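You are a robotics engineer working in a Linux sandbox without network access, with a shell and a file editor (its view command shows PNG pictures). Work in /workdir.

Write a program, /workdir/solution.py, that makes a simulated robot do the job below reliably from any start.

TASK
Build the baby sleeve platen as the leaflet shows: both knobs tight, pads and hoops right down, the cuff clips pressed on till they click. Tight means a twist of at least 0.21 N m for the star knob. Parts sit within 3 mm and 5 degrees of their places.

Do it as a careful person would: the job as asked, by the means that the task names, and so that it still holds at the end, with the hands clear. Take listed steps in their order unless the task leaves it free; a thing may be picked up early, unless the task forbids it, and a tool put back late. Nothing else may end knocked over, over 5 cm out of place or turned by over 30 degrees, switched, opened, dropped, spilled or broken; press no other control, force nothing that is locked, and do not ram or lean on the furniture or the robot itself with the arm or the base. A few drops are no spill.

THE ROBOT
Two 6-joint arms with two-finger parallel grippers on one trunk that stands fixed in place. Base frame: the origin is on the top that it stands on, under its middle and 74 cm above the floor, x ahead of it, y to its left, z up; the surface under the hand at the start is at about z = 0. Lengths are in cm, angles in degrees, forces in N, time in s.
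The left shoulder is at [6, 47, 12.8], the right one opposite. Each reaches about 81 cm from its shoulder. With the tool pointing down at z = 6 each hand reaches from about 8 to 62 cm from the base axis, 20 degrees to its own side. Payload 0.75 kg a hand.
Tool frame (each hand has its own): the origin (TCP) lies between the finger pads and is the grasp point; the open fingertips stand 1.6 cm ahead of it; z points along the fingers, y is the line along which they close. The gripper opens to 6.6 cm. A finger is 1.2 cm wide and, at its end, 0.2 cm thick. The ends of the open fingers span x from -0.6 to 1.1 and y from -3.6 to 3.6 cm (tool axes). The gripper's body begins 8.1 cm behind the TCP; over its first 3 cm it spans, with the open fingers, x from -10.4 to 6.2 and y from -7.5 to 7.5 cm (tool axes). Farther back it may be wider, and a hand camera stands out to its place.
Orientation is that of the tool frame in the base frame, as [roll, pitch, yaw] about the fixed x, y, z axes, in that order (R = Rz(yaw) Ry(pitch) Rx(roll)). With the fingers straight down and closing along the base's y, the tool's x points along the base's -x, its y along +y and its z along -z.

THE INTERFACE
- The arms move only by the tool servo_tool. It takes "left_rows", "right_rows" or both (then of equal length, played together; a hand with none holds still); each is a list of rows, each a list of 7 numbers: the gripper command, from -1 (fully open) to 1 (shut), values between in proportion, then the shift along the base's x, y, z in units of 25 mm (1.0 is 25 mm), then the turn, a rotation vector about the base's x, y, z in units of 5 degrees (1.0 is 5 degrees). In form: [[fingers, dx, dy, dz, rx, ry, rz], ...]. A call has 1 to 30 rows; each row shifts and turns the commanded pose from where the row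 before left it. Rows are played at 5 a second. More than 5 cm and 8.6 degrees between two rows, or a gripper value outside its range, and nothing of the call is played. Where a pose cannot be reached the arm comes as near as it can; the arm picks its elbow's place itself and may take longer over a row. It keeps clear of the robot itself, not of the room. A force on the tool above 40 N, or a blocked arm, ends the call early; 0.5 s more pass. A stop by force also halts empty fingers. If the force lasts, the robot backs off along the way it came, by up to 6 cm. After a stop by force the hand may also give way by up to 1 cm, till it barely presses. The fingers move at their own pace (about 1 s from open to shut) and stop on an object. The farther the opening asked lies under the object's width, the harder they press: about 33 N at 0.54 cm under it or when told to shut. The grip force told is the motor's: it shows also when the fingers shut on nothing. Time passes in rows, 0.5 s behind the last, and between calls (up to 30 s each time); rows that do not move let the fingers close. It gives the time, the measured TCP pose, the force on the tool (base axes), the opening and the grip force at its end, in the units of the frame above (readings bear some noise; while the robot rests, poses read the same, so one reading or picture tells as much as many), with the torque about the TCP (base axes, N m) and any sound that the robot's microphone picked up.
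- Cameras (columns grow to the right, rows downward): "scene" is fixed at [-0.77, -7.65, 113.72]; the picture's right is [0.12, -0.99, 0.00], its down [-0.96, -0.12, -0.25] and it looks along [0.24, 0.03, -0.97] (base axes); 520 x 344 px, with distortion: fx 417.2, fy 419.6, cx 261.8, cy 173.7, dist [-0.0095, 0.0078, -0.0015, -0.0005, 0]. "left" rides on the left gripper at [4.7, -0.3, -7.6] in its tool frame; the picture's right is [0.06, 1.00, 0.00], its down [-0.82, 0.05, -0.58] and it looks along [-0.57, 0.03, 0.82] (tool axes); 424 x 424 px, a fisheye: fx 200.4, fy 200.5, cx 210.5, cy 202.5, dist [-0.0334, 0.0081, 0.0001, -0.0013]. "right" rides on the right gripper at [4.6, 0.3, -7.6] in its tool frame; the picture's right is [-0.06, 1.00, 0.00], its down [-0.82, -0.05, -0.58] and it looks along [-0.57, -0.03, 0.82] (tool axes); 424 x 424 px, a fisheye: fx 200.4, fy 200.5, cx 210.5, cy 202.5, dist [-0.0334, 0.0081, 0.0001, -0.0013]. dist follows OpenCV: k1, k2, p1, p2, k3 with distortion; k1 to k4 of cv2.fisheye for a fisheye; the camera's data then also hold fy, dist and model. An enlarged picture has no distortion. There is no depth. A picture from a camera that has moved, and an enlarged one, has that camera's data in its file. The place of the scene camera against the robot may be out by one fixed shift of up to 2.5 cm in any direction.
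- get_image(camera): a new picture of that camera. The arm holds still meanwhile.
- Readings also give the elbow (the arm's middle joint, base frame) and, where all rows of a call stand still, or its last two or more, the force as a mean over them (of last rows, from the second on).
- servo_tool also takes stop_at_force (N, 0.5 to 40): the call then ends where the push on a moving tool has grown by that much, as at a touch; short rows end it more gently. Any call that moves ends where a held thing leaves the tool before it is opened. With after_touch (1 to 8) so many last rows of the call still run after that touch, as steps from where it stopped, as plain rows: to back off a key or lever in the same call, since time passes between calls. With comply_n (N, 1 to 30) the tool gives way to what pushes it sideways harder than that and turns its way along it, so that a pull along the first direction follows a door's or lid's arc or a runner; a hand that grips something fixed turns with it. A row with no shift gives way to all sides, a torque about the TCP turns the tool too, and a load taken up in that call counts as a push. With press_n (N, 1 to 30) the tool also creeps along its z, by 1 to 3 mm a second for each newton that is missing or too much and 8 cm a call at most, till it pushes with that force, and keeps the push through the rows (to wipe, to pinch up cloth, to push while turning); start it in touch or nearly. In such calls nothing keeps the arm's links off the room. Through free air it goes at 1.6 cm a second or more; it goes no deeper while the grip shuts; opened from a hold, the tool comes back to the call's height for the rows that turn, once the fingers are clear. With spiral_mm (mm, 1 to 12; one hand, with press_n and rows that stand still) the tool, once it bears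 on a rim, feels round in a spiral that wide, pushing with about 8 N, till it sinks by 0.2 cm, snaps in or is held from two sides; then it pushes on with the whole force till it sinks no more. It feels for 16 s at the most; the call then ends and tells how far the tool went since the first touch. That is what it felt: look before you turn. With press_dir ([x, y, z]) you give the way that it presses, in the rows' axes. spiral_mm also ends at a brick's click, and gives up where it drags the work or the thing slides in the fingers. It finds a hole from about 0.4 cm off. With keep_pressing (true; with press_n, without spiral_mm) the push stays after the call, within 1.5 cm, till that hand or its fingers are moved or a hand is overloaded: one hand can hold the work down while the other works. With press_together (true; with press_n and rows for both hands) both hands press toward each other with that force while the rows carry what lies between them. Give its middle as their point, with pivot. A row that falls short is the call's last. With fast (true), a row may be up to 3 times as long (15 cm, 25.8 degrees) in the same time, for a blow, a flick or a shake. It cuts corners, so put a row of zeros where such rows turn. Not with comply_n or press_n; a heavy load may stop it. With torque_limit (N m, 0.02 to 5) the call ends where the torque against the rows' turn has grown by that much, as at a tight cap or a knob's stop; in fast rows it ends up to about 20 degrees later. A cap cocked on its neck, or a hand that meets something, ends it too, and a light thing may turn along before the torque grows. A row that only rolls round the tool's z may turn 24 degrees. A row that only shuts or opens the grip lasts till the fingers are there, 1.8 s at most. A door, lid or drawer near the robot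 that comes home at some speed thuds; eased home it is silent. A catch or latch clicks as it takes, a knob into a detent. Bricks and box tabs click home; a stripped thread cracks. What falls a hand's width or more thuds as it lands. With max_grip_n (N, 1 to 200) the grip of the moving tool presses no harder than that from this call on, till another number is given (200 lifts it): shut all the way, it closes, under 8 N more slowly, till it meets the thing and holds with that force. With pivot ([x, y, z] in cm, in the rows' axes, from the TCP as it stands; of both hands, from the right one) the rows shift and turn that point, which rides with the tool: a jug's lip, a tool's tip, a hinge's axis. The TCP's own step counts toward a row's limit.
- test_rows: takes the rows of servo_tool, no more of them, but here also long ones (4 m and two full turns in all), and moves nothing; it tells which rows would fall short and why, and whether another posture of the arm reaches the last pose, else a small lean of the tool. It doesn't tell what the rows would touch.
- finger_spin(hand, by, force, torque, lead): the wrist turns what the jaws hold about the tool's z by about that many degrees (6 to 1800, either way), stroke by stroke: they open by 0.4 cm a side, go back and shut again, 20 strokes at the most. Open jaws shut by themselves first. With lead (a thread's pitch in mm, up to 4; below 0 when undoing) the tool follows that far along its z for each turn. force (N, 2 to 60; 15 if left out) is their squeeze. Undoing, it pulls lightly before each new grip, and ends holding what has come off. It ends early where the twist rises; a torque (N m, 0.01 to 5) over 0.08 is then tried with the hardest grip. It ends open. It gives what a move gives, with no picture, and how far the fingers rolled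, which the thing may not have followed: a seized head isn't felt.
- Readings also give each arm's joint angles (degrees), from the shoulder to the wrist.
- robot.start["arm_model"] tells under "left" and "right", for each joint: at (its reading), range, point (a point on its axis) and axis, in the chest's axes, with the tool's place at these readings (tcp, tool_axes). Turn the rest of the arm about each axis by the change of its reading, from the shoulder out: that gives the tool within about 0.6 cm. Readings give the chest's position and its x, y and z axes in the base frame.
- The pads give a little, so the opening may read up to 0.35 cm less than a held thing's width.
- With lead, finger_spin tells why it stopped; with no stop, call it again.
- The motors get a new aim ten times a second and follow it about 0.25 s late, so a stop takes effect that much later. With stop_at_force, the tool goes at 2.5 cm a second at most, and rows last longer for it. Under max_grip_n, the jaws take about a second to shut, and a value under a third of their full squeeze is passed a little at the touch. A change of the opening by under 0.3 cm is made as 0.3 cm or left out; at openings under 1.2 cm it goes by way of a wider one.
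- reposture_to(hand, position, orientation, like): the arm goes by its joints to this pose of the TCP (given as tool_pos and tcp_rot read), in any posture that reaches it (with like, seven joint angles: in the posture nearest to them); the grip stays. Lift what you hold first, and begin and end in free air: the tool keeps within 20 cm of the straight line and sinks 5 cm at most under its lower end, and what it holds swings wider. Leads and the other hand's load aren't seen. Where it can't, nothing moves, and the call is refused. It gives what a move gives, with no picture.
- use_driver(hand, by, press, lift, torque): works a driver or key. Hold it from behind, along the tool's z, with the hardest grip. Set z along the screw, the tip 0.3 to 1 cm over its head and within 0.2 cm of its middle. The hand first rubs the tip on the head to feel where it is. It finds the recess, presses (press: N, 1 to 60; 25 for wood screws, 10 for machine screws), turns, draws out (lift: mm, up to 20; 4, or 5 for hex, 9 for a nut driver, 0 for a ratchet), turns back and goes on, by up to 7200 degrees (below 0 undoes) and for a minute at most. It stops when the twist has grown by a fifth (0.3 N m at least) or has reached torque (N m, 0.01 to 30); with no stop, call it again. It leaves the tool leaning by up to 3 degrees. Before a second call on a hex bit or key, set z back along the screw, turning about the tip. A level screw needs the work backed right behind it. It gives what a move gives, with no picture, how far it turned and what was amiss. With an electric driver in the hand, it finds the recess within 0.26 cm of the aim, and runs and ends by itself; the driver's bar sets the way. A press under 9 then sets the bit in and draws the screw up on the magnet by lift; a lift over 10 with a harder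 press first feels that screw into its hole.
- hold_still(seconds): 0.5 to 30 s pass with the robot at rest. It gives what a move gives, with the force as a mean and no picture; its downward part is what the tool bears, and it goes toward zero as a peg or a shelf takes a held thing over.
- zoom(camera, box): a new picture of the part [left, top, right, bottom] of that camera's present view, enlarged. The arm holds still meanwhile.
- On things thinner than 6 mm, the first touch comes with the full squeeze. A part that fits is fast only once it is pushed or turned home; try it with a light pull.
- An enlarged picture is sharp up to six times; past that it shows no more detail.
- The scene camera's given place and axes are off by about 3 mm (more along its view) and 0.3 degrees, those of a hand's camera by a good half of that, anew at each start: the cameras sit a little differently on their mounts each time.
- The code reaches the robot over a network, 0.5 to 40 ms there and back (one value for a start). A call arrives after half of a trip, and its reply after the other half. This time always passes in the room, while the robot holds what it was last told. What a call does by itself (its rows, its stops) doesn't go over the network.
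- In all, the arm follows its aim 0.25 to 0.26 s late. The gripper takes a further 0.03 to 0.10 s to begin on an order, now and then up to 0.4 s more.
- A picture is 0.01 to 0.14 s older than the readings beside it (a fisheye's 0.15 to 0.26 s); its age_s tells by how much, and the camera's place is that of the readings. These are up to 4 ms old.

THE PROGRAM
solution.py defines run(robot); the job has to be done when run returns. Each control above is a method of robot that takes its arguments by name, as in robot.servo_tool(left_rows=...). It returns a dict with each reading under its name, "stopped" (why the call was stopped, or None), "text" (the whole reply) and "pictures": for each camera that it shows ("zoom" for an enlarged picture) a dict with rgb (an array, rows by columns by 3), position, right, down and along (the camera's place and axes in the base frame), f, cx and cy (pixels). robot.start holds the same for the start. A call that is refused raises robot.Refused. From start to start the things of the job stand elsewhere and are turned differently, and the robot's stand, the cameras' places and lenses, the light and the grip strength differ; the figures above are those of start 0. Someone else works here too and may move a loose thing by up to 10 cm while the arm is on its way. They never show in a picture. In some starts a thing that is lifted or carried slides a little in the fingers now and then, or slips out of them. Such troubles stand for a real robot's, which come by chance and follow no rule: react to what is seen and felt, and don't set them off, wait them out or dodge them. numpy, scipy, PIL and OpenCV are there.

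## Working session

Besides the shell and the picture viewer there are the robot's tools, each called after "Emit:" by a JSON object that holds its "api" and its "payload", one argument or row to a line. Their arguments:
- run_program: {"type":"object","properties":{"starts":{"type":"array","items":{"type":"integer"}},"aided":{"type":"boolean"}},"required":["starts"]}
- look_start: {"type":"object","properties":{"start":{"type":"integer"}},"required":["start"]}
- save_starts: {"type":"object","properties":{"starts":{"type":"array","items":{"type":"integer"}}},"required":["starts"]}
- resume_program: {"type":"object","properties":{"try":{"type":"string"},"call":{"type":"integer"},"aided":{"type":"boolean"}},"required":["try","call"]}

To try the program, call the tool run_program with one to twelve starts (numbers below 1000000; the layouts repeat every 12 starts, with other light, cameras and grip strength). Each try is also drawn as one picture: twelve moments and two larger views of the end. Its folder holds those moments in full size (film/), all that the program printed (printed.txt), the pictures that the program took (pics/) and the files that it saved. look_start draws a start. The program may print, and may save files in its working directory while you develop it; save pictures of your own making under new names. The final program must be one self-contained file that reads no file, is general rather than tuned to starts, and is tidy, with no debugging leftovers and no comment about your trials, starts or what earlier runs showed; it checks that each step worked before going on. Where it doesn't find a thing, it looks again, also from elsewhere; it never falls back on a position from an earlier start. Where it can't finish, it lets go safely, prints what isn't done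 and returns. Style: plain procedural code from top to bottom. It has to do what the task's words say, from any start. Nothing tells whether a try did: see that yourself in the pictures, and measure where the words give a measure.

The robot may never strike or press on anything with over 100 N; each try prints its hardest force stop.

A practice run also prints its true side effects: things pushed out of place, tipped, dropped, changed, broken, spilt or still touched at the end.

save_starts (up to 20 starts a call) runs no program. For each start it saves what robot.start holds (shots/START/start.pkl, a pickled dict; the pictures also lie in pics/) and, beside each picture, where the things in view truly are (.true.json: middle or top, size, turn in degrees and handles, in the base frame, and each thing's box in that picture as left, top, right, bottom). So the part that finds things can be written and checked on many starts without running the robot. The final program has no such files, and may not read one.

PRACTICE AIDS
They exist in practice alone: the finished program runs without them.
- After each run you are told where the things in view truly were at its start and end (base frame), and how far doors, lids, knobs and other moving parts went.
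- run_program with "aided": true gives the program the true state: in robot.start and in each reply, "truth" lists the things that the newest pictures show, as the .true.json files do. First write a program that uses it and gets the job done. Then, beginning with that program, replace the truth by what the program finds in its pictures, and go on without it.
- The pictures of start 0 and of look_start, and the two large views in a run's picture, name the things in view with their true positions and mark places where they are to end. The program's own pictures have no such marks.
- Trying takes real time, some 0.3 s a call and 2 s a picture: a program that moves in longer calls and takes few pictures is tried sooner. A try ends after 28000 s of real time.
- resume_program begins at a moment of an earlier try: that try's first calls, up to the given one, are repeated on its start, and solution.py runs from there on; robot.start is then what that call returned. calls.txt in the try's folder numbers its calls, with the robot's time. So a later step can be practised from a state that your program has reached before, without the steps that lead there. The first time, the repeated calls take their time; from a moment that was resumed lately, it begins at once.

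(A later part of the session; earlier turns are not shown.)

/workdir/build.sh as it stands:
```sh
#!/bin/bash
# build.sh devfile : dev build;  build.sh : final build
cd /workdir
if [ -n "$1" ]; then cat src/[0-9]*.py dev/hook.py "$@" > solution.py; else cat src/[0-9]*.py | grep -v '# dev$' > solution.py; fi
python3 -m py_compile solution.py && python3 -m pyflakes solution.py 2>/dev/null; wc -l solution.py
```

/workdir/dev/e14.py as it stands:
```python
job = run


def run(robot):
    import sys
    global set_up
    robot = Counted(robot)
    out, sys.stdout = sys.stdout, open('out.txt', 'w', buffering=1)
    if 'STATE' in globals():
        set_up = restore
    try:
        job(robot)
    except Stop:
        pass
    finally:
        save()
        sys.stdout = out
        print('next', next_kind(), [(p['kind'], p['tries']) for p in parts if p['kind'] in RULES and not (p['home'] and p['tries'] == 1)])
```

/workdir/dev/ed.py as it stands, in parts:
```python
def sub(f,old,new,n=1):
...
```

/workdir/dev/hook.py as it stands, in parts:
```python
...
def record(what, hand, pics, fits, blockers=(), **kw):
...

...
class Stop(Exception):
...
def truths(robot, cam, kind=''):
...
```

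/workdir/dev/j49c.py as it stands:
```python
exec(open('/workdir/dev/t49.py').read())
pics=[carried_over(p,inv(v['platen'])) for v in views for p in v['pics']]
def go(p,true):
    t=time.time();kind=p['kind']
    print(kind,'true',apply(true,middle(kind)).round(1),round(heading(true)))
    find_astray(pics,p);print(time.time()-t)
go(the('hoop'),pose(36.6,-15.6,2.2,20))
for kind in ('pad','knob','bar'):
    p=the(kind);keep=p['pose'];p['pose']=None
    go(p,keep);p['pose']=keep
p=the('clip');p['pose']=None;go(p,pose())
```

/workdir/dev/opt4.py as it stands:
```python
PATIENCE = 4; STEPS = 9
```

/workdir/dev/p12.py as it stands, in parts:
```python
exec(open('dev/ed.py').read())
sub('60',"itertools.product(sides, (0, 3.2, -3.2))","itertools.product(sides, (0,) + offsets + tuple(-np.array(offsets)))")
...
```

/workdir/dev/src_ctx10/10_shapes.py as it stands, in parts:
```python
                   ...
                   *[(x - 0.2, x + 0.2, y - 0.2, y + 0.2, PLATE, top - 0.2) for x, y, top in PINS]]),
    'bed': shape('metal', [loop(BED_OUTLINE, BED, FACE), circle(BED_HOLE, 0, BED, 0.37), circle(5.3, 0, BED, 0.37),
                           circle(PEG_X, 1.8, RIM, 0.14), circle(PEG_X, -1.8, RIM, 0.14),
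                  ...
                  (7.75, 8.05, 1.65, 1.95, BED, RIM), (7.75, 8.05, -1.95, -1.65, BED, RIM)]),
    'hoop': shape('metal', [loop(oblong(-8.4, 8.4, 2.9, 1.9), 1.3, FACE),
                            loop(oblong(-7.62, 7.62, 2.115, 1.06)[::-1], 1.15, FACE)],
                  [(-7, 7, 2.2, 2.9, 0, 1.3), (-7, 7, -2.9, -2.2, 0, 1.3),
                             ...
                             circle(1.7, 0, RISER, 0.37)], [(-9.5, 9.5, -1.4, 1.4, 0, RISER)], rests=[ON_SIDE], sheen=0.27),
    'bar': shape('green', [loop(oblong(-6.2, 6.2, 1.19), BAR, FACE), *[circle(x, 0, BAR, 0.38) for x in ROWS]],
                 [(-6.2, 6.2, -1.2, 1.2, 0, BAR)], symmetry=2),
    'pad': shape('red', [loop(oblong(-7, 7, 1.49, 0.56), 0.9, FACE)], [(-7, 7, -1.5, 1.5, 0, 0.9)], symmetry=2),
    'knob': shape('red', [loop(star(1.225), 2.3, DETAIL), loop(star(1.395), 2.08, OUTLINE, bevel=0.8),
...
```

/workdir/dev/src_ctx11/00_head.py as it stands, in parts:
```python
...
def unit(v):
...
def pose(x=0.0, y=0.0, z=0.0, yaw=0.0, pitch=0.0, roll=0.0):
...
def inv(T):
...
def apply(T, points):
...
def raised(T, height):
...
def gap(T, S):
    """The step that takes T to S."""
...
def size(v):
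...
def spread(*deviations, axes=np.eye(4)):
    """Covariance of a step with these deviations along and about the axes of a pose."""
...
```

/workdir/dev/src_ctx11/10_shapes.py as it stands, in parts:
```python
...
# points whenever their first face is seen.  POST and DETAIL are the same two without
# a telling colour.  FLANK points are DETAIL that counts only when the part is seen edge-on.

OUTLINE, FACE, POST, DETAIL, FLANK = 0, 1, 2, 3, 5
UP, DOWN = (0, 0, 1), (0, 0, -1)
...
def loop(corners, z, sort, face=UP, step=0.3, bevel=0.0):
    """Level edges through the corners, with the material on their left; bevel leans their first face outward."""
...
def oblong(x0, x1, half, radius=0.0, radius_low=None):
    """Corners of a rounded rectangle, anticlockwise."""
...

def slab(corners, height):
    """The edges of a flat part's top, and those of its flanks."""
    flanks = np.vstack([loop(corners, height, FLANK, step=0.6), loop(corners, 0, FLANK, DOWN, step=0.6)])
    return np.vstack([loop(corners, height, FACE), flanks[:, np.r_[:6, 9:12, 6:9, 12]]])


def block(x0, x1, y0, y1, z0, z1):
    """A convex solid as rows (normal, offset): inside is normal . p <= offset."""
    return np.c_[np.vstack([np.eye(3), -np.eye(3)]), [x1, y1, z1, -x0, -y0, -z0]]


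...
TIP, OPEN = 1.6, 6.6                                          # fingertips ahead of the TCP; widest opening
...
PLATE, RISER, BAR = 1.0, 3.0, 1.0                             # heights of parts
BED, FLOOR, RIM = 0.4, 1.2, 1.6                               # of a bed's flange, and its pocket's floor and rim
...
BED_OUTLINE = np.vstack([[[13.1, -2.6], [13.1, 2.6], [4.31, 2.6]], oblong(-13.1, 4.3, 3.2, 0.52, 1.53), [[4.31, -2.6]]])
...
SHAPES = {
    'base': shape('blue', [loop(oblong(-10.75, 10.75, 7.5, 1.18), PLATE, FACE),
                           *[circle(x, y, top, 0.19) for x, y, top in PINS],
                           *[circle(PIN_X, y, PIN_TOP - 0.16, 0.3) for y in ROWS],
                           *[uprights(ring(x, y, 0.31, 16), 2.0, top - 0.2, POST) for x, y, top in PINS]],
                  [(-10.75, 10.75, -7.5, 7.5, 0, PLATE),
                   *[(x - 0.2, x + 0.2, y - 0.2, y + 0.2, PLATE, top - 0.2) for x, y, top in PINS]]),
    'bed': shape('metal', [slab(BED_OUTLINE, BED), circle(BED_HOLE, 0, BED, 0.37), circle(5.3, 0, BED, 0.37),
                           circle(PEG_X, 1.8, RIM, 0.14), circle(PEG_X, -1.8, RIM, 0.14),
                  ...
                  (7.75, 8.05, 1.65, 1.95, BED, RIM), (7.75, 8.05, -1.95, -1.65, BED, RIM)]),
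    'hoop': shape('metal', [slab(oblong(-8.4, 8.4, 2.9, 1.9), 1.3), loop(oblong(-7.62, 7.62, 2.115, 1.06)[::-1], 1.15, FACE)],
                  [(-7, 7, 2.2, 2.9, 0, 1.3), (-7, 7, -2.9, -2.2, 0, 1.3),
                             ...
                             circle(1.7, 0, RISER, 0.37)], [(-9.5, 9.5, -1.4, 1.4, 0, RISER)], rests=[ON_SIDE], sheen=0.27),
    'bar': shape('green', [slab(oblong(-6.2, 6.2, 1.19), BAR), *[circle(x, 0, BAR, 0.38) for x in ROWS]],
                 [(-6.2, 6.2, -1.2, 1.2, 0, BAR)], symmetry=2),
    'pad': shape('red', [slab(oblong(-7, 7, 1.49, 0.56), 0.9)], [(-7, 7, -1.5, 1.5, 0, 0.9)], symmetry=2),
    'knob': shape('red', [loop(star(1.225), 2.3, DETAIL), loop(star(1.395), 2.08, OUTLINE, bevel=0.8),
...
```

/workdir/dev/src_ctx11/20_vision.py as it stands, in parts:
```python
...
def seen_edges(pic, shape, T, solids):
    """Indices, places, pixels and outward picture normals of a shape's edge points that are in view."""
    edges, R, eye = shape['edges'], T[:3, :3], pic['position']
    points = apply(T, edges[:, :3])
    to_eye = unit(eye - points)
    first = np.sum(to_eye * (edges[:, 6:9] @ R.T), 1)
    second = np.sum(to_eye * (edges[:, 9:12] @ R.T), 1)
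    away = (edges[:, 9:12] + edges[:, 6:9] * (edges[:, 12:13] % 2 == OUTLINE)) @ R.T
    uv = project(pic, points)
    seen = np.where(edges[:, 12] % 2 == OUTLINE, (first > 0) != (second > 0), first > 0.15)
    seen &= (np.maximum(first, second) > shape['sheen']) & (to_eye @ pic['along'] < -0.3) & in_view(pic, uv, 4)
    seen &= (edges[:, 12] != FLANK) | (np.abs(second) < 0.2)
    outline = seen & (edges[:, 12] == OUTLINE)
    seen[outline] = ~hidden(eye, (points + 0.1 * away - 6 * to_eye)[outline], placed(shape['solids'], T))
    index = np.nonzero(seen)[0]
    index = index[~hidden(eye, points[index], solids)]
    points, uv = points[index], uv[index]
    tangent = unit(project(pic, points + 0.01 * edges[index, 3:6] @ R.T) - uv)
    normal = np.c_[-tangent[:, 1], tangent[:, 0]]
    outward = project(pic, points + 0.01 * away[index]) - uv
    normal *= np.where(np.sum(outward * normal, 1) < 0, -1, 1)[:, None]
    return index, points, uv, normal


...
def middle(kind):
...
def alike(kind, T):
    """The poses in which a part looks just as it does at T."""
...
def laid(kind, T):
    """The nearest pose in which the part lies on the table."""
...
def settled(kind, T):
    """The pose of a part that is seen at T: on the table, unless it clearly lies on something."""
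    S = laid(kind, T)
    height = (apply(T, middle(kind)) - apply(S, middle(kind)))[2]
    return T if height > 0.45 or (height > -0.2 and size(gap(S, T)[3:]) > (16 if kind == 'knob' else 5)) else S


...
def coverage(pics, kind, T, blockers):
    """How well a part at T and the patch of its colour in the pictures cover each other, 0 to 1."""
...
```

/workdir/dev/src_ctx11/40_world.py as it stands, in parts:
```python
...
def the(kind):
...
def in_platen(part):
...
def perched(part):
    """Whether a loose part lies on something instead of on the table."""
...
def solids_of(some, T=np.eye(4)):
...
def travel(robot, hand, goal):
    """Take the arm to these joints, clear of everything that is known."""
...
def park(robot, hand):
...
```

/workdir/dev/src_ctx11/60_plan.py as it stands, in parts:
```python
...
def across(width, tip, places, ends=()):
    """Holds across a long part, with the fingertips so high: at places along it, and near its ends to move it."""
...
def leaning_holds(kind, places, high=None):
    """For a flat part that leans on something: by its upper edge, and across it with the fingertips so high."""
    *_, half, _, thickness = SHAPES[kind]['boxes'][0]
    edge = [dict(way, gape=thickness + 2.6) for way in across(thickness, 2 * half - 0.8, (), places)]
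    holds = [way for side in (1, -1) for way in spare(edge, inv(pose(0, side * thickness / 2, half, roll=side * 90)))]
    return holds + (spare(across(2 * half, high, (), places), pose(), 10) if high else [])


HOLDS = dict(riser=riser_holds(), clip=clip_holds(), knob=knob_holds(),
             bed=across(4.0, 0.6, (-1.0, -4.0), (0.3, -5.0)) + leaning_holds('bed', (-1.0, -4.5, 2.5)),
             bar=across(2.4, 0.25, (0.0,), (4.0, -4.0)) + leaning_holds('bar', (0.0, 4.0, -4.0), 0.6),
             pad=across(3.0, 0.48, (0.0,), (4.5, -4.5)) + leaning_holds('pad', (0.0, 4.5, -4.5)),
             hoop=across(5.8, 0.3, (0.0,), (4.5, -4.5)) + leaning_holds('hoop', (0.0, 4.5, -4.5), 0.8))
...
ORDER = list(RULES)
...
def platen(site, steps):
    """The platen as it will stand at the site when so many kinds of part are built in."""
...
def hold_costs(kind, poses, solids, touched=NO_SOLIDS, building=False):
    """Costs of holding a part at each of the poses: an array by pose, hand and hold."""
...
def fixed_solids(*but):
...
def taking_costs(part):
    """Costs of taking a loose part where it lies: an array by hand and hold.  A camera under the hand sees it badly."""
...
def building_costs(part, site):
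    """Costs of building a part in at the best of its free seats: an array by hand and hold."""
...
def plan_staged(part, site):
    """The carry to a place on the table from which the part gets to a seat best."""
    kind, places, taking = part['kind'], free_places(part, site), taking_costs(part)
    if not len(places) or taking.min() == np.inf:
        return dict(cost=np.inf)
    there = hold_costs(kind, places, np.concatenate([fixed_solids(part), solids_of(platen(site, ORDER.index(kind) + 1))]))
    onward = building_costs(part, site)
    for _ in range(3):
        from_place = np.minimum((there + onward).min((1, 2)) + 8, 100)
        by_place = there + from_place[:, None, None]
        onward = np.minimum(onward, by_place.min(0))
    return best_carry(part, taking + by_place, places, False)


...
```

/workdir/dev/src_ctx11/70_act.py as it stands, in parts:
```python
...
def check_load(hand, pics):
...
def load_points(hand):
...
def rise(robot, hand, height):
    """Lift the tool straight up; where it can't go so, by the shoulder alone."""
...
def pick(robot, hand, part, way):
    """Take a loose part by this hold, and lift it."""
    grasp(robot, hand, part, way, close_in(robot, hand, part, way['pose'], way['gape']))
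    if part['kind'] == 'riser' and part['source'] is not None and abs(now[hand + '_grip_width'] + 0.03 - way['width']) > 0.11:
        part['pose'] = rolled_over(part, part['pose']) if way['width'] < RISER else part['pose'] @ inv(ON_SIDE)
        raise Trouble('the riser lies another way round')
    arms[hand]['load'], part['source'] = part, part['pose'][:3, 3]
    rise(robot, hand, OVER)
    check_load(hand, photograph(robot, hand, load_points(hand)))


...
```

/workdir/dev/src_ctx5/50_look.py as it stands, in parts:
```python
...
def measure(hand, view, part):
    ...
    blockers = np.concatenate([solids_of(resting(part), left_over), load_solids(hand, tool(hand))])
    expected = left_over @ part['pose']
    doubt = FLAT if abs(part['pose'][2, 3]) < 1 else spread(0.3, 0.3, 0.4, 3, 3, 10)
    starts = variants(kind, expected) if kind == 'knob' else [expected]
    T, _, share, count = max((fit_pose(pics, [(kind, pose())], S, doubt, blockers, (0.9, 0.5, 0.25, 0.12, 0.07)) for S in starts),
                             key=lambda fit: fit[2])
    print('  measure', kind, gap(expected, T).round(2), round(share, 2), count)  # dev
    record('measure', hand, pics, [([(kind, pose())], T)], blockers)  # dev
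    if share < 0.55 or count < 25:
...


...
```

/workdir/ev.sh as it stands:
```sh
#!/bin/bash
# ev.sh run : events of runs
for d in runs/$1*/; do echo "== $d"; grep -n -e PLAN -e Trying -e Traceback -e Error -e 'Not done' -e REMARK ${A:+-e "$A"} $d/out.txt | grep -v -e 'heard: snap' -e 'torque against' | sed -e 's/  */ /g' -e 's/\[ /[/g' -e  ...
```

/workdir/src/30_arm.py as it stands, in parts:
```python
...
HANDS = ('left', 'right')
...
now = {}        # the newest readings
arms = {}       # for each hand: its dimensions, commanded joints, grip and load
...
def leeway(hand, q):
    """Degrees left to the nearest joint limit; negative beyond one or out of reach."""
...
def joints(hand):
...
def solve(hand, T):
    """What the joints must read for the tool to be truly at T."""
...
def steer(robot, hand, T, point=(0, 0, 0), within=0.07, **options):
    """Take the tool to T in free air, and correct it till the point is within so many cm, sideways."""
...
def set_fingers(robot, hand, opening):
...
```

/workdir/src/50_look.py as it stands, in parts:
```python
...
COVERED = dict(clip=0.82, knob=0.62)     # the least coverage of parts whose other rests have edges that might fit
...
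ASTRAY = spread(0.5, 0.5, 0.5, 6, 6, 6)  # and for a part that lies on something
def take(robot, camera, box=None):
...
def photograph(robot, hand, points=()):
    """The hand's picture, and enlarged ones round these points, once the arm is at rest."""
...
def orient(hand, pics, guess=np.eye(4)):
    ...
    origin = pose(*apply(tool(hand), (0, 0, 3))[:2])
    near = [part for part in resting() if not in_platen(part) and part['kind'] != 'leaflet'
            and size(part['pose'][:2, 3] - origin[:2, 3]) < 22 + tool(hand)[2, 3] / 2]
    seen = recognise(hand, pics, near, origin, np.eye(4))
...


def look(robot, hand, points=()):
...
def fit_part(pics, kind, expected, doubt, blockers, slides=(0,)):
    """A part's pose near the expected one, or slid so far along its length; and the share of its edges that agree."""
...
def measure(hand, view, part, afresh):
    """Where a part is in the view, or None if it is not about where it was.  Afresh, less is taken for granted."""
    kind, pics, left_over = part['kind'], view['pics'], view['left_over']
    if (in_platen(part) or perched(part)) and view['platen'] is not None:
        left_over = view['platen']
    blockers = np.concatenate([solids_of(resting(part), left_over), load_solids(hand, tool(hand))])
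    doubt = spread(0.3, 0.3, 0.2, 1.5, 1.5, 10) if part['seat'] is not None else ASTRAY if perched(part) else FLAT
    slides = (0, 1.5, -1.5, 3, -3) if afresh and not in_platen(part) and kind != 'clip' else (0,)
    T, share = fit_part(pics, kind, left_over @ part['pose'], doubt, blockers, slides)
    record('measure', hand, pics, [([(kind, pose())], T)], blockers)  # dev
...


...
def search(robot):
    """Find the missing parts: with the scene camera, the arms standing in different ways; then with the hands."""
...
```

```bash
cd /workdir; grep -n -e MARK -e Trying -e PLAN runs/048_start48/out.txt | sed -n '/MARK 42/,+14p' | cut -c1-160; echo; head -20 runs/049_start48/out.txt | cut -c1-200; echo; head -16 runs/051_start48/out.txt | cut -c1-200; head -3 runs/049_start48/calls.txt; cat dev/mark.py
```

```text
1657:  MARK 42 hoop call 1448
1659:PLAN hoop right 7 True [-7.8 -4.5  4.4] 3.3 t 2135.7
1690:  MARK 43 hoop held call 1472
1693:   REMARK right [42. 20. 84.  2. 79. 46.] [ -23.3  -18.3   28.4   -0.6  -13.4 -198.9] stopped in row 25 (right hand): the held thing left the tool; the com
1694:Trying again: stopped in row 25 (right hand): the held thing left the tool; the commanded pose is now the measured one
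1697:  MARK 44 hoop call 1473
1733:PLAN hoop right 0 True [-7.8  4.5  4.4] 3.6 t 2193.4
1763:Trying again: the fingers missed the hoop
1766:  MARK 45 hoop call 1553
1767:PLAN hoop right 2 True [-7.8  4.5  4.4] 4.6 t 2221.1
1797:Trying again: the fingers missed the hoop
1800:  MARK 46 hoop call 1574
1801:PLAN hoop right 8 True [-7.8  4.5  4.4] 4.7 t 2239.8
1831:Trying again: the fingers missed the hoop
1834:  MARK 47 hoop call 1597

  MARK 0 hoop call 1473
  travel left [ 15. -20. 100.   0. 100.   0.] ways 1 room 1.0 0.7
  travel right [-15. -20. 100.   0. 100.   0.] ways 1 room 7.3 2.5
  find hoop [ 36.  -14.6   0.6] 0 16 0.19 91 0.3 0.84
  find hoop [ 39.3 -18.3   0.6] 0 21 0.21 111 0.27 0.98
  find hoop [ 40.5 -12.8   0.7] 0 27 0.15 75 0.25 0.8
    [rec 0 t=2176 cpu=3]
  travel left [ 15. -20. 100.   0. 100.   0.] ways 1 room 1.0 0.7
  travel right [-15. -20. 100.   0. 100.   0.] ways 1 room 7.3 2.5
  find hoop [ 35.9 -14.7   0.6] 0 16 0.22 101 0.3 0.84
  find hoop [ 39.5 -18.2   0.6] 0 21 0.22 116 0.27 0.98
  find hoop [ 40.3 -12.8   0.7] 0 27 0.14 72 0.26 0.8
    [rec 1 t=2180 cpu=4]
  travel left [-30.  -5.  75.   0. 110.   0.] ways 1 room 1.8 0.7
  travel right [-15. -20. 100.   0. 100.   0.] ways 1 room 7.3 2.5
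  find hoop [ 36.5 -14.5   0.7] 0 16 0.24 111 0.31 0.84
  find hoop [ 39.4 -18.2   0.6] 0 21 0.23 122 0.27 0.99
  find hoop [ 40.2 -12.6   0.6] 0 29 0.16 81 0.25 0.8
    [rec 2 t=2184 cpu=6]
  travel right [  0. -20. 100.   0. 100.   0.] ways 1 room 8.1 2.5

  MARK 0 hoop call 1473
  travel right [ 43.  -4. 120.   2.  64.  47.] ways 1 room 3.3 2.5
  orient platen [ 0.17 -0.16 -0.01  0.04 -0.91 -0.54] 0.78 261 sd [0.07 0.05 0.06 0.29 0.43 0.32] [np.float64(-0.2), np.float64(-0.1)]
    [rec 0 t=2174 cpu=1]
    surprise 3.6
  orient loose [0. 0. 0. 0. 0. 0.] 0.0 0 sd [0.7 0.7 0.7 2.  2.  2. ] []
    [rec 1 t=2174 cpu=1]
  load hoop [-0.01 -0.01 -0.05 -0.07  0.11  0.01] 0.97 464 
    [rec 2 t=2174 cpu=1]
    steered [-0.08 -0.05 -0.16] [-0.3  0.2  0. ]
    lower [ 0.09  0.09  1.24  0.16 -0.28 -0.08] [-0.3, -0.1, -0.1] None
    lower [-0.07 -0.13  0.8  -0.1   0.15 -0.17] [-0.1, 0.1, 2.7] None
    lower [-0.06 -0.1   0.76 -0.    0.14  0.03] [-3.4, -5.8, 15.6] None
  plan hoop [3.  3.2 5.5 8.2]
PLAN hoop right 0 True [-7.8 -4.5  4.4] 3.2 t 2184.2
  travel right [  44.   -5.  122.    2.   64. -132.] ways 1 room 3.4 2.5
1 2.0 s servo_tool
2 3.7 s servo_tool
3 3.7 s get_image
# mark.py RUN N -> dev/state.py
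import sys,glob,pickle,base64,zlib
D=pickle.load(open(glob.glob(f'/workdir/runs/{sys.argv[1]}*/log.pkl')[0],'rb'))
if len(sys.argv)<3: print([(k,m[0],m[1]) for k,m in enumerate(D['marks'])])
else:
    m=D['marks'][int(sys.argv[2])];open('/workdir/dev/state.py','w').write('\nSTATE = %r\n'%base64.b64encode(zlib.compress(m[2])).decode());print(m[:2])
```

```bash
cd /workdir; cat > dev/drop.py <<'E'
_restore = restore
def restore(robot):
    _restore(robot)
    hand = next(h for h in HANDS if arms[h]['load'] is not None)
    part = arms[hand]['load']
    arms[hand]['aim'] = joints(hand)
    options = [the('base')['pose'] @ S for S in alike(part['kind'], DROP)]
    goal = max(options, key=lambda T: min(leeway(hand, solve(hand, T @ inv(part['grip']))), 10) - abs(solve(hand, T @ inv(part['grip']))[5] - joints(hand)[5]) / 100)
    travel(robot, hand, solve(hand, raised(goal, 5) @ inv(part['grip'])))
    look(robot, hand)
    steer(robot, hand, goal @ inv(part['grip']))
    set_fingers(robot, hand, OPEN)
    now.update(robot.hold_still(seconds=1.0))
    rise(robot, hand, 5)
    arms[hand].update(load=None, busy=False)
    part['pose'] = None
    take(robot, 'scene')
    truths(robot, '', part['kind'])
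E
echo "PATIENCE = 4; STEPS = 5; STOP_AT = 'hoop on'; DROP = pose(-17.6, -5.5, 6.6, 75)" > dev/opt4.py; ./build.sh dev/state.py dev/drop.py dev/opt4.py dev/e14.py
```

```text
2689 solution.py
```

Emit:
{"api": "resume_program", "payload": {
  "try": "048_start48",
  "call": 1473,
  "aided": true
}}

```text
start 48: the program ran to its end; ended at 3074 s after 482 calls; force stops 1, the hardest at 40 N; side effects: none; picture: runs/052_start48/film.png
truly, at the start (base frame, cm): platen base middle [20.5, -1.9, 3.2], turned 94.0 degrees; bed riser middle [28.1, 26.2, 1.5], turned -87.0 degrees; sleeve bed middle [18.5, 25.5, 0.8], turned -81.0 degrees; bed pad middle [44.2, 3.2, 0.5], turned -171.0 degrees; small hoop middle [44.4, 30.7, 0.7], turned 171.0 degrees; bed riser middle [1.6, -26.8, 1.5], turned -70.0 degrees; sleeve bed middle [23.1, -33.6, 0.8], turned -85.0 degrees; bed pad middle [34.9, -15.5, 0.5], turned -100.0 degrees; small hoop middle [38.7, -35.5, 0.7], turned 175.0 degrees; bridge bar middle [42.7, -18.2, 0.5], turned -180.0 degrees; cuff clip middle [34.6, 42.1, 0.8], turned -172.0 degrees; star knob middle [46.5, 46.5, 1.2], turned -146.0 degrees; cuff clip middle [38.8, -48.4, 0.8], turned -112.0 degrees; star knob middle [44.9, -48.5, 1.2], turned -3.0 degrees; folded teal shirt middle [36.2, 89.7, 6.5], turned -90.0 degrees
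truly, at the end (base frame, cm): platen base middle [28.7, -1.3, 3.2], turned 89.0 degrees; bed riser middle [33.2, -1.3, 2.5], turned 89.0 degrees; sleeve bed middle [33.1, -4.7, 4.8], turned 89.0 degrees; bed pad middle [24.0, -8.9, 5.7], turned 89.0 degrees; small hoop middle [44.7, 30.6, 0.7], turned 171.0 degrees; bed riser middle [24.2, -1.0, 2.5], turned 89.0 degrees; sleeve bed middle [24.1, -4.5, 4.8], turned 89.0 degrees; bed pad middle [33.0, -9.1, 5.7], turned -91.0 degrees; small hoop middle [33.0, -19.4, 2.8], turned 12.0 degrees; bridge bar middle [28.9, 7.0, 4.9], turned -91.0 degrees; cuff clip middle [34.6, 42.1, 0.8], turned -172.0 degrees; star knob middle [24.5, 7.0, 6.5], turned -73.0 degrees; cuff clip middle [38.8, -48.4, 0.8], turned -112.0 degrees; star knob middle [33.4, 6.8, 6.5], turned -1.0 degrees
next hoop [('hoop', 0), ('hoop', 0), ('bar', 2), ('knob', 2), ('clip', 0), ('clip', 0)]
```

```bash
cd /workdir; W=150 ./ev.sh 052; grep -n -e astray -e 'TRUE' -e 'measure hoop' -e 'load hoop' -e 'closed in' -e width runs/052*/out.txt | cut -c1-220 | head -40
```

```text
== runs/052_start48/
152:hoop R 61 >[25.9 -48. 2.3] 104.3 t 2350.2; 181:Trying again: the hand can't get to the hoop; 
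326:hoop R 70 >[27.6 -40. 2.3] 104.2 t 2573.1; 339:Trying again: the hoop is not where it was; 
484:hoop R 68 >[27.6 -40. 2.3] 104.3 t 2797.6; 512:Trying again: the hand can't get to the hoop; 
656:hoop R 65 >[25.9 -48. 2.3] 104.5 t 3017.4; 668:Trying again: the hoop is not where it was; 
672:Not done: 2 of the hoops, not built in or not seen to be home; 673:Not done: 2 of the clips, not built in or not seen to be home; 
8:   TRUE small hoop [44.7, 30.6, 0.7] 171.0 0 [0.0, 1.3]
9:   TRUE small hoop [33.0, -19.4, 2.8] 12.0 59 [0.0, 5.7]
147:  astray hoop [(np.float32(1.9), array([ 31.8, -17.6,   3.3]), -168, 59), (np.float32(1.3), array([ 32.1, -17.5,   2.6]), -168, 42)]
160:  measure hoop [1.06 0.3  0.16 3.73 0.5  0.19] 0.85 51 [0.7, 0.57, 0.85, 0.58, 0.68]
169:  measure hoop [-0.1   0.27  0.74 -0.66  2.19 -0.82] 0.88 65 [0.88]
178:  measure hoop [ 0.04 -0.18 -0.84 -0.48 -0.12  0.16] 0.7 53 [0.7]
180:  closed in [ 0.24 -0.17  1.24  0.62 -0.74  0.07]
182:   TRUE small hoop [44.7, 30.6, 0.7] 171.0 0 [0.0, 1.3]
183:   TRUE small hoop [33.0, -19.4, 2.8] 12.0 59 [0.0, 5.7]
321:  astray hoop [(np.float32(1.91), array([ 31.9, -17.6,   3.2]), -169, 60), (np.float32(1.35), array([ 31.7, -17.6,   2.6]), -168, 42)]
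334:  measure hoop [ 0.03 -0.14  0.04  1.88 -2.14  1.7 ] 0.47 95 [0.47, 0.45, 0.5, 0.37, 0.48]
340:   TRUE small hoop [44.7, 30.6, 0.7] 171.0 0 [0.0, 1.3]
341:   TRUE small hoop [33.0, -19.4, 2.8] 12.0 59 [0.0, 5.7]
479:  astray hoop [(np.float32(1.91), array([ 32. , -17.5,   3.2]), -169, 59), (np.float32(1.3), array([ 31.6, -17.6,   2.7]), -168, 42)]
491:  measure hoop [-1.56 -0.26  0.24  2.48 -0.25  0.86] 0.81 44 [0.77, 0.81, 0.74, 0.81, 0.69]
500:  measure hoop [-0.06  0.38  0.9   0.4   0.22 -0.34] 0.9 72 [0.9]
509:  measure hoop [ 0.11 -0.27 -1.69  5.88  0.28  0.7 ] 0.95 80 [0.95]
511:  closed in [-0.14  0.68  1.71 -6.15  0.06 -0.75]
513:   TRUE small hoop [44.7, 30.6, 0.7] 171.0 0 [0.0, 1.3]
514:   TRUE small hoop [33.0, -19.4, 2.8] 12.0 59 [0.0, 5.7]
651:  astray hoop [(np.float32(1.9), array([ 31.8, -17.6,   3.2]), -169, 59), (np.float32(1.3), array([ 31.4, -17.6,   2.7]), -168, 42)]
663:  measure hoop [1.49 0.16 0.03 1.04 0.41 0.54] 0.5 65 [0.48, 0.38, 0.5, 0.36, 0.31]
669:   TRUE small hoop [44.7, 30.6, 0.7] 171.0 0 [0.0, 1.3]
670:   TRUE small hoop [33.0, -19.4, 2.8] 12.0 59 [0.0, 5.7]
```

```bash
cd /workdir; sed -n 152,181p runs/052*/out.txt | cut -c1-170 | grep -v surprise; python3 dev/v.py 052 $(sed -n '160,179p;334,335p' runs/052*/out.txt | grep -A1 'measure hoop' | grep -o 'rec [0-9]*' | cut -c5- | sed 's/$/:01/') s0.9 c4
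```

```text
PLAN hoop right 61 False [ 25.9 -48.    2.3] 104.3 t 2350.2
  travel right [ 63.  16.  91. -29.  89.  56.] ways 1 room 5.5 2.5
  orient platen [ 0.06 -0.11 -0.14 -0.28 -0.31 -0.19] 0.86 274 sd [0.06 0.02 0.06 0.31 0.45 0.16] [np.float64(0.1), np.float64(0.2)]
    [rec 29 t=2388 cpu=48]
  orient loose [-0.67 -0.86 -0.47  5.02  1.66 -0.18] 0.51 84 sd [0.08 0.12 0.33 0.41 1.16 0.42] []
    [rec 30 t=2388 cpu=48]
  measure hoop [1.06 0.3  0.16 3.73 0.5  0.19] 0.85 51 [0.7, 0.57, 0.85, 0.58, 0.68]
    [rec 31 t=2388 cpu=48]
    steered [ 0.   -0.   -0.01] [-0.1 -0.1  0.1]
  orient platen [-0.02 -0.05 -0.06 -0.38  0.29 -0.43] 0.72 137 sd [0.07 0.02 0.06 0.31 0.72 0.18] [np.float64(-0.2), np.float64(0.1)]
    [rec 32 t=2391 cpu=48]
  orient loose [ 0.14  0.31  0.98 -0.11  0.17 -0.19] 0.9 45 sd [0.45 0.23 0.16 1.87 1.38 0.56] []
    [rec 33 t=2391 cpu=48]
  measure hoop [-0.1   0.27  0.74 -0.66  2.19 -0.82] 0.88 65 [0.88]
    [rec 34 t=2391 cpu=48]
    steered [ 0.22 -0.22  0.51] [-0.5 -0.1  0. ]
  orient platen [ 0.    0.18 -0.23  0.75 -0.43  0.06] 0.8 126 sd [0.08 0.02 0.06 0.36 0.77 0.22] [np.float64(-0.1), np.float64(0.1)]
    [rec 35 t=2398 cpu=48]
  orient loose [-0.09  0.22  0.5  -0.47  1.04 -0.46] 0.84 41 sd [0.62 0.25 0.13 1.85 1.31 0.6 ] []
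    [rec 36 t=2398 cpu=48]
  measure hoop [ 0.04 -0.18 -0.84 -0.48 -0.12  0.16] 0.7 53 [0.7]
    [rec 37 t=2398 cpu=48]
  closed in [ 0.24 -0.17  1.24  0.62 -0.74  0.07]
Trying again: the hand can't get to the hoop
```

View /workdir/m.png

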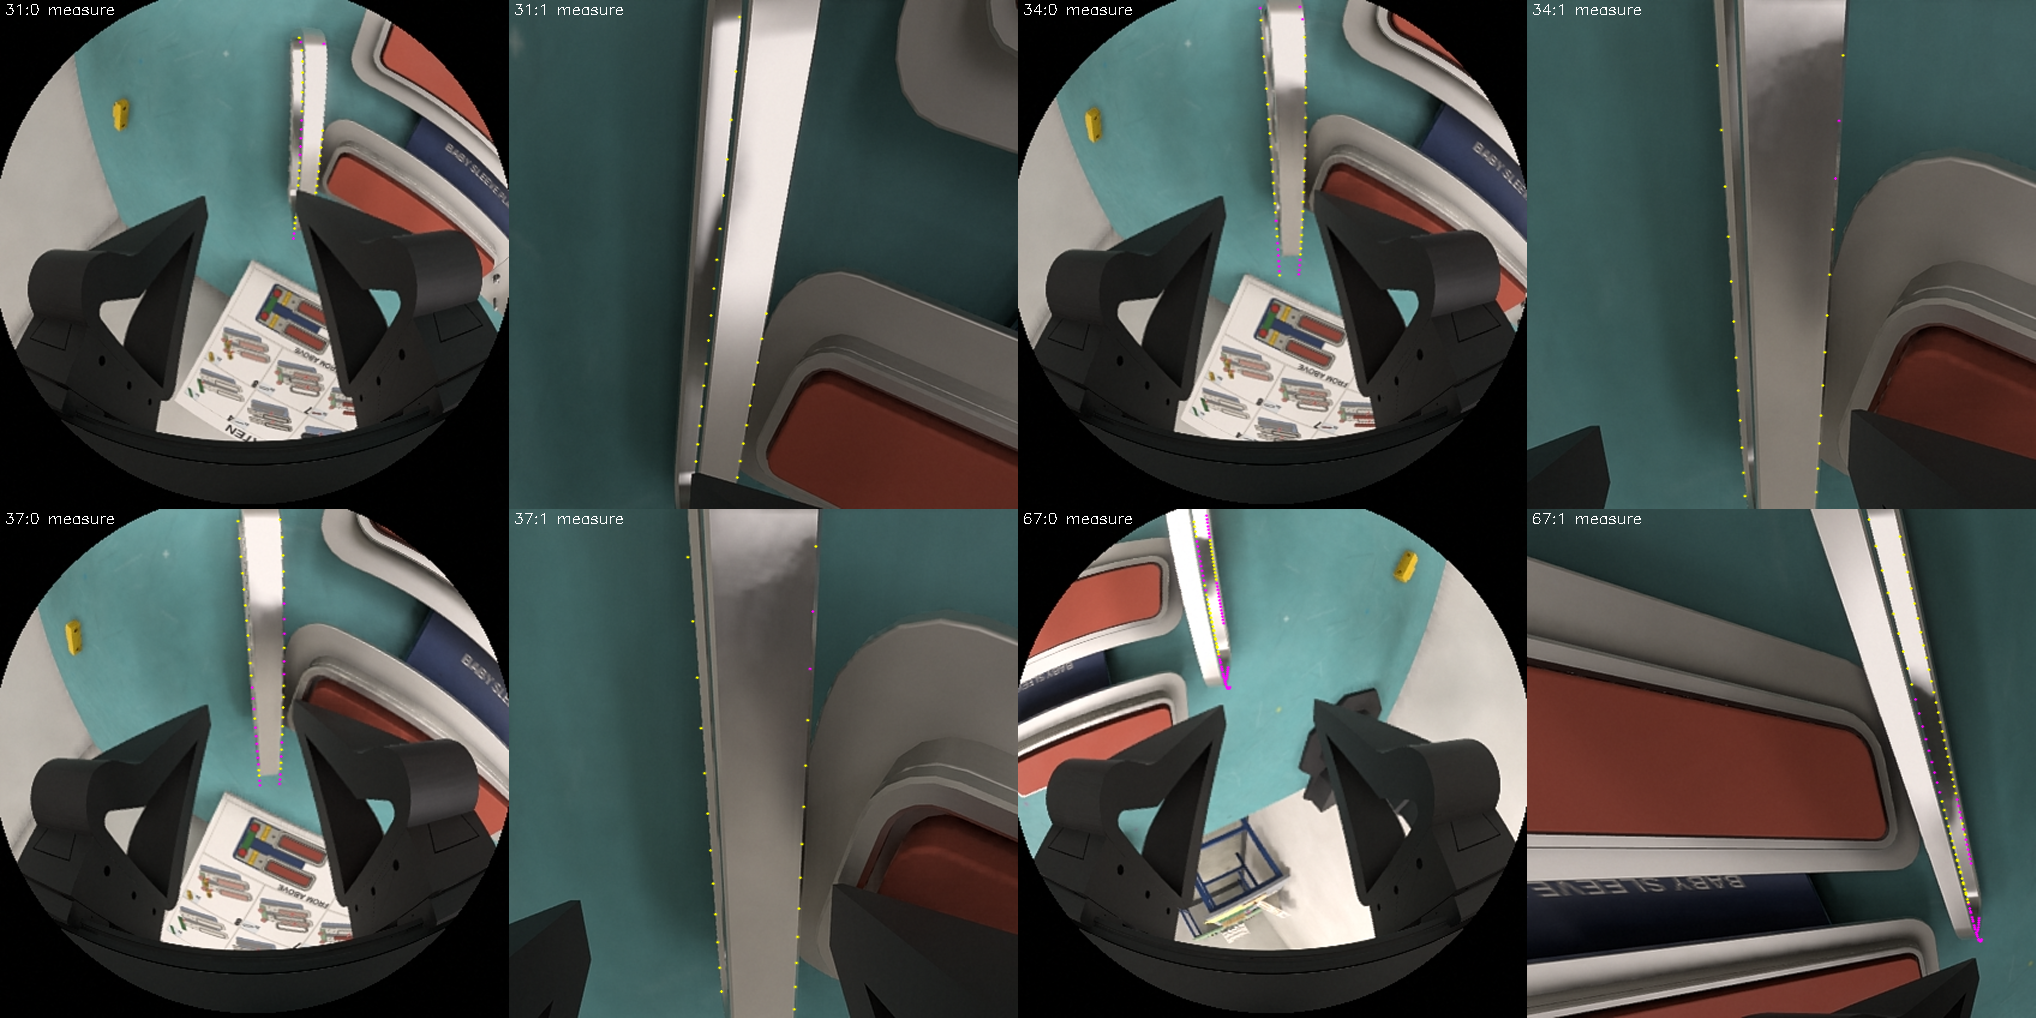

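```bash
cd /workdir; python3 - <<'E'
exec(open('dev/ed.py').read())
import re
s=open('src/10_shapes.py').read()
s=s.replace("""# a telling colour.  FLANK points are DETAIL that counts only when the part is seen edge-on.

OUTLINE, FACE, POST, DETAIL, FLANK = 0, 1, 2, 3, 5""","""# a telling colour.

OUTLINE, FACE, POST, DETAIL = 0, 1, 2, 3""")
a=s.index('def slab(');b=s.index('def block(');s=s[:a]+s[b:]
s=s.replace("slab(BED_OUTLINE, BED)","loop(BED_OUTLINE, BED, FACE)").replace("slab(oblong(-8.4, 8.4, 2.9, 1.9), 1.3), ","loop(oblong(-8.4, 8.4, 2.9, 1.9), 1.3, FACE),\n                            ").replace("slab(oblong(-6.2, 6.2, 1.19), BAR)","loop(oblong(-6.2, 6.2, 1.19), BAR, FACE)").replace("slab(oblong(-7, 7, 1.49, 0.56), 0.9)","loop(oblong(-7, 7, 1.49, 0.56), 0.9, FACE)")
open('src/10_shapes.py','w').write(s)
sub('20',"    seen &= (edges[:, 12] != FLANK) | (np.abs(second) < 0.2)\n","")
sub('20','''    """The pose of a part that is seen at T: on the table, unless it clearly lies on something."""
    S = laid(kind, T)
    height = (apply(T, middle(kind)) - apply(S, middle(kind)))[2]
    return T if height > 0.45 or (height > -0.2 and size(gap(S, T)[3:]) > (16 if kind == 'knob' else 5)) else S
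''','''    """The pose of a part that is seen at T: on the table, unless it clearly lies on something or leans against it."""
    S = laid(kind, T)
    height = (apply(T, middle(kind)) - apply(S, middle(kind)))[2]
    lowest = apply(T, SHAPES[kind]['hull'])[:, 2].min()
    if height > 0.45 or (height > -0.2 and size(gap(S, T)[3:]) > (16 if kind == 'knob' else 5)):
        return raised(T, -lowest) if height > 0.8 and lowest < 0.6 else T
    return S
''')
sub('50',"if not in_platen(part) and part['kind'] != 'leaflet'\n","if not in_platen(part) and part['kind'] != 'leaflet' and not perched(part)\n")
sub('50',"""    doubt = spread(0.3, 0.3, 0.2, 1.5, 1.5, 10) if part['seat'] is not None else ASTRAY""","""    expected = left_over @ part['pose']
    if kind not in COVERED and abs(unit(apply(inv(expected), pics[0]['position']))[2]) < 0.35:
        print('  edge-on', kind, round(coverage(pics, kind, expected, blockers), 2))  # dev
        record('measure', hand, pics, [([(kind, pose())], expected)], blockers)  # dev
        return expected if coverage(pics, kind, expected, blockers) > 0.3 else None
    doubt = spread(0.3, 0.3, 0.2, 1.5, 1.5, 10) if part['seat'] is not None else ASTRAY""")
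sub('50',"fit_part(pics, kind, left_over @ part['pose'], doubt, blockers, slides)","fit_part(pics, kind, expected, doubt, blockers, slides)")
sub('50',"    if kind not in COVERED and abs(unit","    if perched(part) and kind not in COVERED and abs(unit")
sub('50','''    """Where a part is in the view, or None if it is not about where it was.  Afresh, less is taken for granted."""''','''    """Where a part is in the view, or None if it is not about where it was.  Afresh, less is taken for granted.

    Seen edge-on, a part that leans on something can't be measured, only confirmed by its colour."""''')
sub('70',"    check_load(hand, photograph(robot, hand, load_points(hand)))\n","    if way['builds']:\n        check_load(hand, photograph(robot, hand, load_points(hand)))\n")
sub('60',"across(thickness, 2 * half - 0.8, (), places)]","across(thickness, 2 * half - 1.0, (), places)]")
sub('60','''    there = hold_costs(kind, places, np.concatenate([fixed_solids(part), solids_of(platen(site, ORDER.index(kind) + 1))]))
    onward = building_costs(part, site)
    for _ in range(3):
        from_place = np.minimum((there + onward).min((1, 2)) + 8, 100)
        by_place = there + from_place[:, None, None]
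        onward = np.minimum(onward, by_place.min(0))
''','''    solids = np.concatenate([fixed_solids(part), solids_of(platen(site, ORDER.index(kind) + 1))])
    there, fallen = hold_costs(kind, places, solids), np.array([laid(kind, place) for place in places])
    again = there if np.allclose(fallen, places, atol=0.01) else hold_costs(kind, fallen, solids)
    onward = building_costs(part, site)
    for _ in range(3):
        from_place = np.minimum((again + onward).min((1, 2)) + 8, 100)
        by_place = there + from_place[:, None, None]
        onward = np.minimum(onward, by_place.min(0))
''')
E
grep -n FLANK src/*; timeout 500 python3 dev/j49c.py | cut -c1-200 | grep -v state;  echo "PATIENCE = 2; STEPS = 5; STOP_AT = 'hoop on'; DROP = pose(-17.6, -5.5, 6.6, 75)" > dev/opt4.py; ./build.sh dev/state.py dev/drop.py dev/opt4.py dev/e14.py
```

```text
hoop true [ 36.6 -15.6   2.8] 20
  astray hoop [(np.float32(1.67), array([ 36.2, -16.4,   3.2]), -158, 67), (np.float32(1.39), array([ 36.4, -15.9,   2.6]), -159, 43)]
28.459173917770386
pad true [23.1 -7.3  5.6] -92
  astray pad [(np.float32(2.7), array([23.2, -7.3,  5.8]), 89, 4), (np.float32(2.7), array([23.2, -7.3,  5.8]), -91, 4), (np.float32(2.69), array([23.2, -7.3,  5.8]), -91, 4), (np.float32(2.69), array
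33.195430278778076
knob true [23.5  8.7  6.5] 53
  astray knob [(np.float32(2.64), array([23.6,  8.6,  6.5]), 124, 2), (np.float32(2.63), array([23.6,  8.6,  6.5]), 126, 1), (np.float32(2.35), array([23.6,  8.6,  6.5]), 84, 2), (np.float32(2.34), ar
30.435447931289673
bar true [28.   8.6  4.9] 179
  astray bar [(np.float32(1.85), array([28. ,  8.6,  4.9]), 179, 1), (np.float32(1.85), array([28. ,  8.6,  4.9]), 179, 1), (np.float32(1.83), array([28. ,  8.6,  4.9]), 179, 1), (np.float32(1.81), ar
32.42907905578613
clip true [0.  0.  1.4] 0
  astray clip []
11.502857208251953
2696 solution.py
```

Emit:
{"api": "resume_program", "payload": {
  "try": "048_start48",
  "call": 1473,
  "aided": true
}}

```text
start 48: the program ran to its end; ended at 2295 s after 132 calls; force stops 0; side effects: bp hoop0 is still touched; picture: runs/053_start48/film.png
truly, at the start (base frame, cm): platen base middle [20.5, -1.9, 3.2], turned 94.0 degrees; bed riser middle [28.1, 26.2, 1.5], turned -87.0 degrees; sleeve bed middle [18.5, 25.5, 0.8], turned -81.0 degrees; bed pad middle [44.2, 3.2, 0.5], turned -171.0 degrees; small hoop middle [44.4, 30.7, 0.7], turned 171.0 degrees; bed riser middle [1.6, -26.8, 1.5], turned -70.0 degrees; sleeve bed middle [23.1, -33.6, 0.8], turned -85.0 degrees; bed pad middle [34.9, -15.5, 0.5], turned -100.0 degrees; small hoop middle [38.7, -35.5, 0.7], turned 175.0 degrees; bridge bar middle [42.7, -18.2, 0.5], turned -180.0 degrees; cuff clip middle [34.6, 42.1, 0.8], turned -172.0 degrees; star knob middle [46.5, 46.5, 1.2], turned -146.0 degrees; cuff clip middle [38.8, -48.4, 0.8], turned -112.0 degrees; star knob middle [44.9, -48.5, 1.2], turned -3.0 degrees; folded teal shirt middle [36.2, 89.7, 6.5], turned -90.0 degrees
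truly, at the end (base frame, cm): platen base middle [28.7, -1.3, 3.2], turned 89.0 degrees; bed riser middle [33.2, -1.3, 2.5], turned 89.0 degrees; sleeve bed middle [33.1, -4.7, 4.8], turned 89.0 degrees; bed pad middle [24.0, -8.9, 5.7], turned 89.0 degrees; small hoop middle [24.0, -8.9, 5.1], turned 89.0 degrees; sleeve bed middle [24.1, -4.5, 4.8], turned 89.0 degrees; bed pad middle [33.0, -9.1, 5.7], turned -91.0 degrees; small hoop middle [33.8, -19.7, 0.7], turned -1.0 degrees; bridge bar middle [28.9, 7.0, 4.9], turned -91.0 degrees; cuff clip middle [34.6, 42.1, 0.8], turned -172.0 degrees; cuff clip middle [38.8, -48.4, 0.8], turned -112.0 degrees; star knob middle [33.4, 6.8, 6.5], turned -1.0 degrees; leaflet middle [65.3, -0.6, 13.3], turned -87.0 degrees
next hoop [('hoop', 0), ('hoop', 0), ('bar', 2), ('knob', 2), ('clip', 0), ('clip', 0)]
```

```bash
cd /workdir; W=150 ./ev.sh 053; grep -n -e astray -e 'TRUE' -e 'measure hoop' -e edge-on -e 'load hoop' -e 'closed in' -e width runs/053*/out.txt | cut -c1-220 | head -40
```

```text
== runs/053_start48/
18:hoop L 9 t2184.3; 52: REMARK L [-41. 18. 79. 5. 68. 59.] [14.8 -13.3 31.5 1.6 -20.6 100.4] stopped in row 14 (left hand): the held thing left the tool; the commanded po; 
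53:Trying again: stopped in row 14 (L hand): the held thing left the tool; the commanded pose is now the measured one; 
64:hoop L 8 t2223.5; 
8:   TRUE small hoop [44.7, 30.6, 0.7] 171.0 0 [0.0, 1.3]
9:   TRUE small hoop [33.8, -19.7, 0.7] -1.0 0 [0.0, 1.3]
27:  measure hoop [-0.04 -0.01  0.04 -0.37 -0.67  0.01] 0.9 351 [0.9, 0.78, 0.76, 0.69, 0.68]
35:  measure hoop [-0.01 -0.    0.01 -0.1  -0.1   0.  ] 0.97 335 [0.97]
43:  measure hoop [-0.   -0.    0.   -0.1  -0.01 -0.01] 0.98 310 [0.98]
45:  closed in [-0.01 -0.06 -0.09  0.17 -0.2  -0.02]
46:  width 5.77 29.5
47:  load hoop [-0.01 -0.01 -0.01 -0.17  0.07 -0.17] 0.97 472 
54:   TRUE small hoop [47.4, 17.3, 0.7] -126.0 0 [0.0, 1.3]
55:   TRUE small hoop [33.8, -19.7, 0.7] -1.0 0 [0.0, 1.3]
72:  measure hoop [ 0.   -0.   -0.   -0.15 -0.24  0.04] 0.97 377 [0.97, 0.81, 0.94, 0.74, 0.81]
80:  measure hoop [ 0.    0.    0.   -0.21 -0.14  0.01] 0.98 338 [0.98]
88:  measure hoop [ 0.    0.    0.   -0.08  0.01  0.01] 0.97 310 [0.97]
90:  closed in [ 0.05 -0.11 -0.09 -0.57 -0.44 -0.03]
91:  width 5.75 28.4
92:  load hoop [ 0.01 -0.02 -0.02 -0.69 -0.    0.12] 0.94 450 
102:  load hoop [ 0.01 -0.02 -0.02 -0.7   0.06  0.14] 0.97 462 
109:  load hoop [ 0.02 -0.02 -0.02 -0.7  -0.    0.12] 0.96 465 
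117:  load hoop [ 0.03  0.    0.03 -0.5  -0.13  0.04] 0.7 329 
```

```bash
cd /workdir; cat > dev/drop.py <<'E'
_restore = restore
def restore(robot):
    _restore(robot)
    hand = next(h for h in HANDS if arms[h]['load'] is not None)
    part = arms[hand]['load']
    arms[hand]['aim'] = joints(hand)
    for D in DROPS:
        if arms[hand]['load'] is None:
            search(robot)
            costs = taking_costs(part)[HANDS.index(hand)] + [0 if w['builds'] and w['cost'] == 0 else 99 for w in HOLDS[part['kind']]]
            pick(robot, hand, part, HOLDS[part['kind']][costs.argmin()])
        options = [the('base')['pose'] @ S for S in alike(part['kind'], D)]
        goal = max(options, key=lambda T: min(leeway(hand, solve(hand, T @ inv(part['grip']))), 10) - abs(solve(hand, T @ inv(part['grip']))[5] - joints(hand)[5]) / 100)
        travel(robot, hand, solve(hand, raised(goal, 5) @ inv(part['grip'])))
        look(robot, hand)
        steer(robot, hand, goal @ inv(part['grip']))
        set_fingers(robot, hand, OPEN)
        now.update(robot.hold_still(seconds=1.0))
        rise(robot, hand, 5)
        arms[hand].update(load=None, busy=False)
        part['pose'] = None
        park(robot, hand)
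        take(robot, 'scene')
        truths(robot, '', part['kind'])
        T = now['truth']
        if any(t['centre'][2] > 1.4 and t['centre'][2] != 5.1 for t in (T['things'] if isinstance(T, dict) else T) if part['kind'] in t['name'].split()[-1]):
            return
    raise Stop()
E
echo "PATIENCE = 2; STEPS = 5; STOP_AT = 'hoop on'; DROPS = [pose(-17.6, -5.5, 6.6, 75), pose(-17.3, -5.5, 6.4, 75), pose(-17.8, -5.5, 6.4, 72), pose(-17.3, -6, 6.2, 70)]" > dev/opt4.py; ./build.sh dev/state.py dev/drop.py dev/opt4.py dev/e14.py
```

```text
2706 solution.py
```

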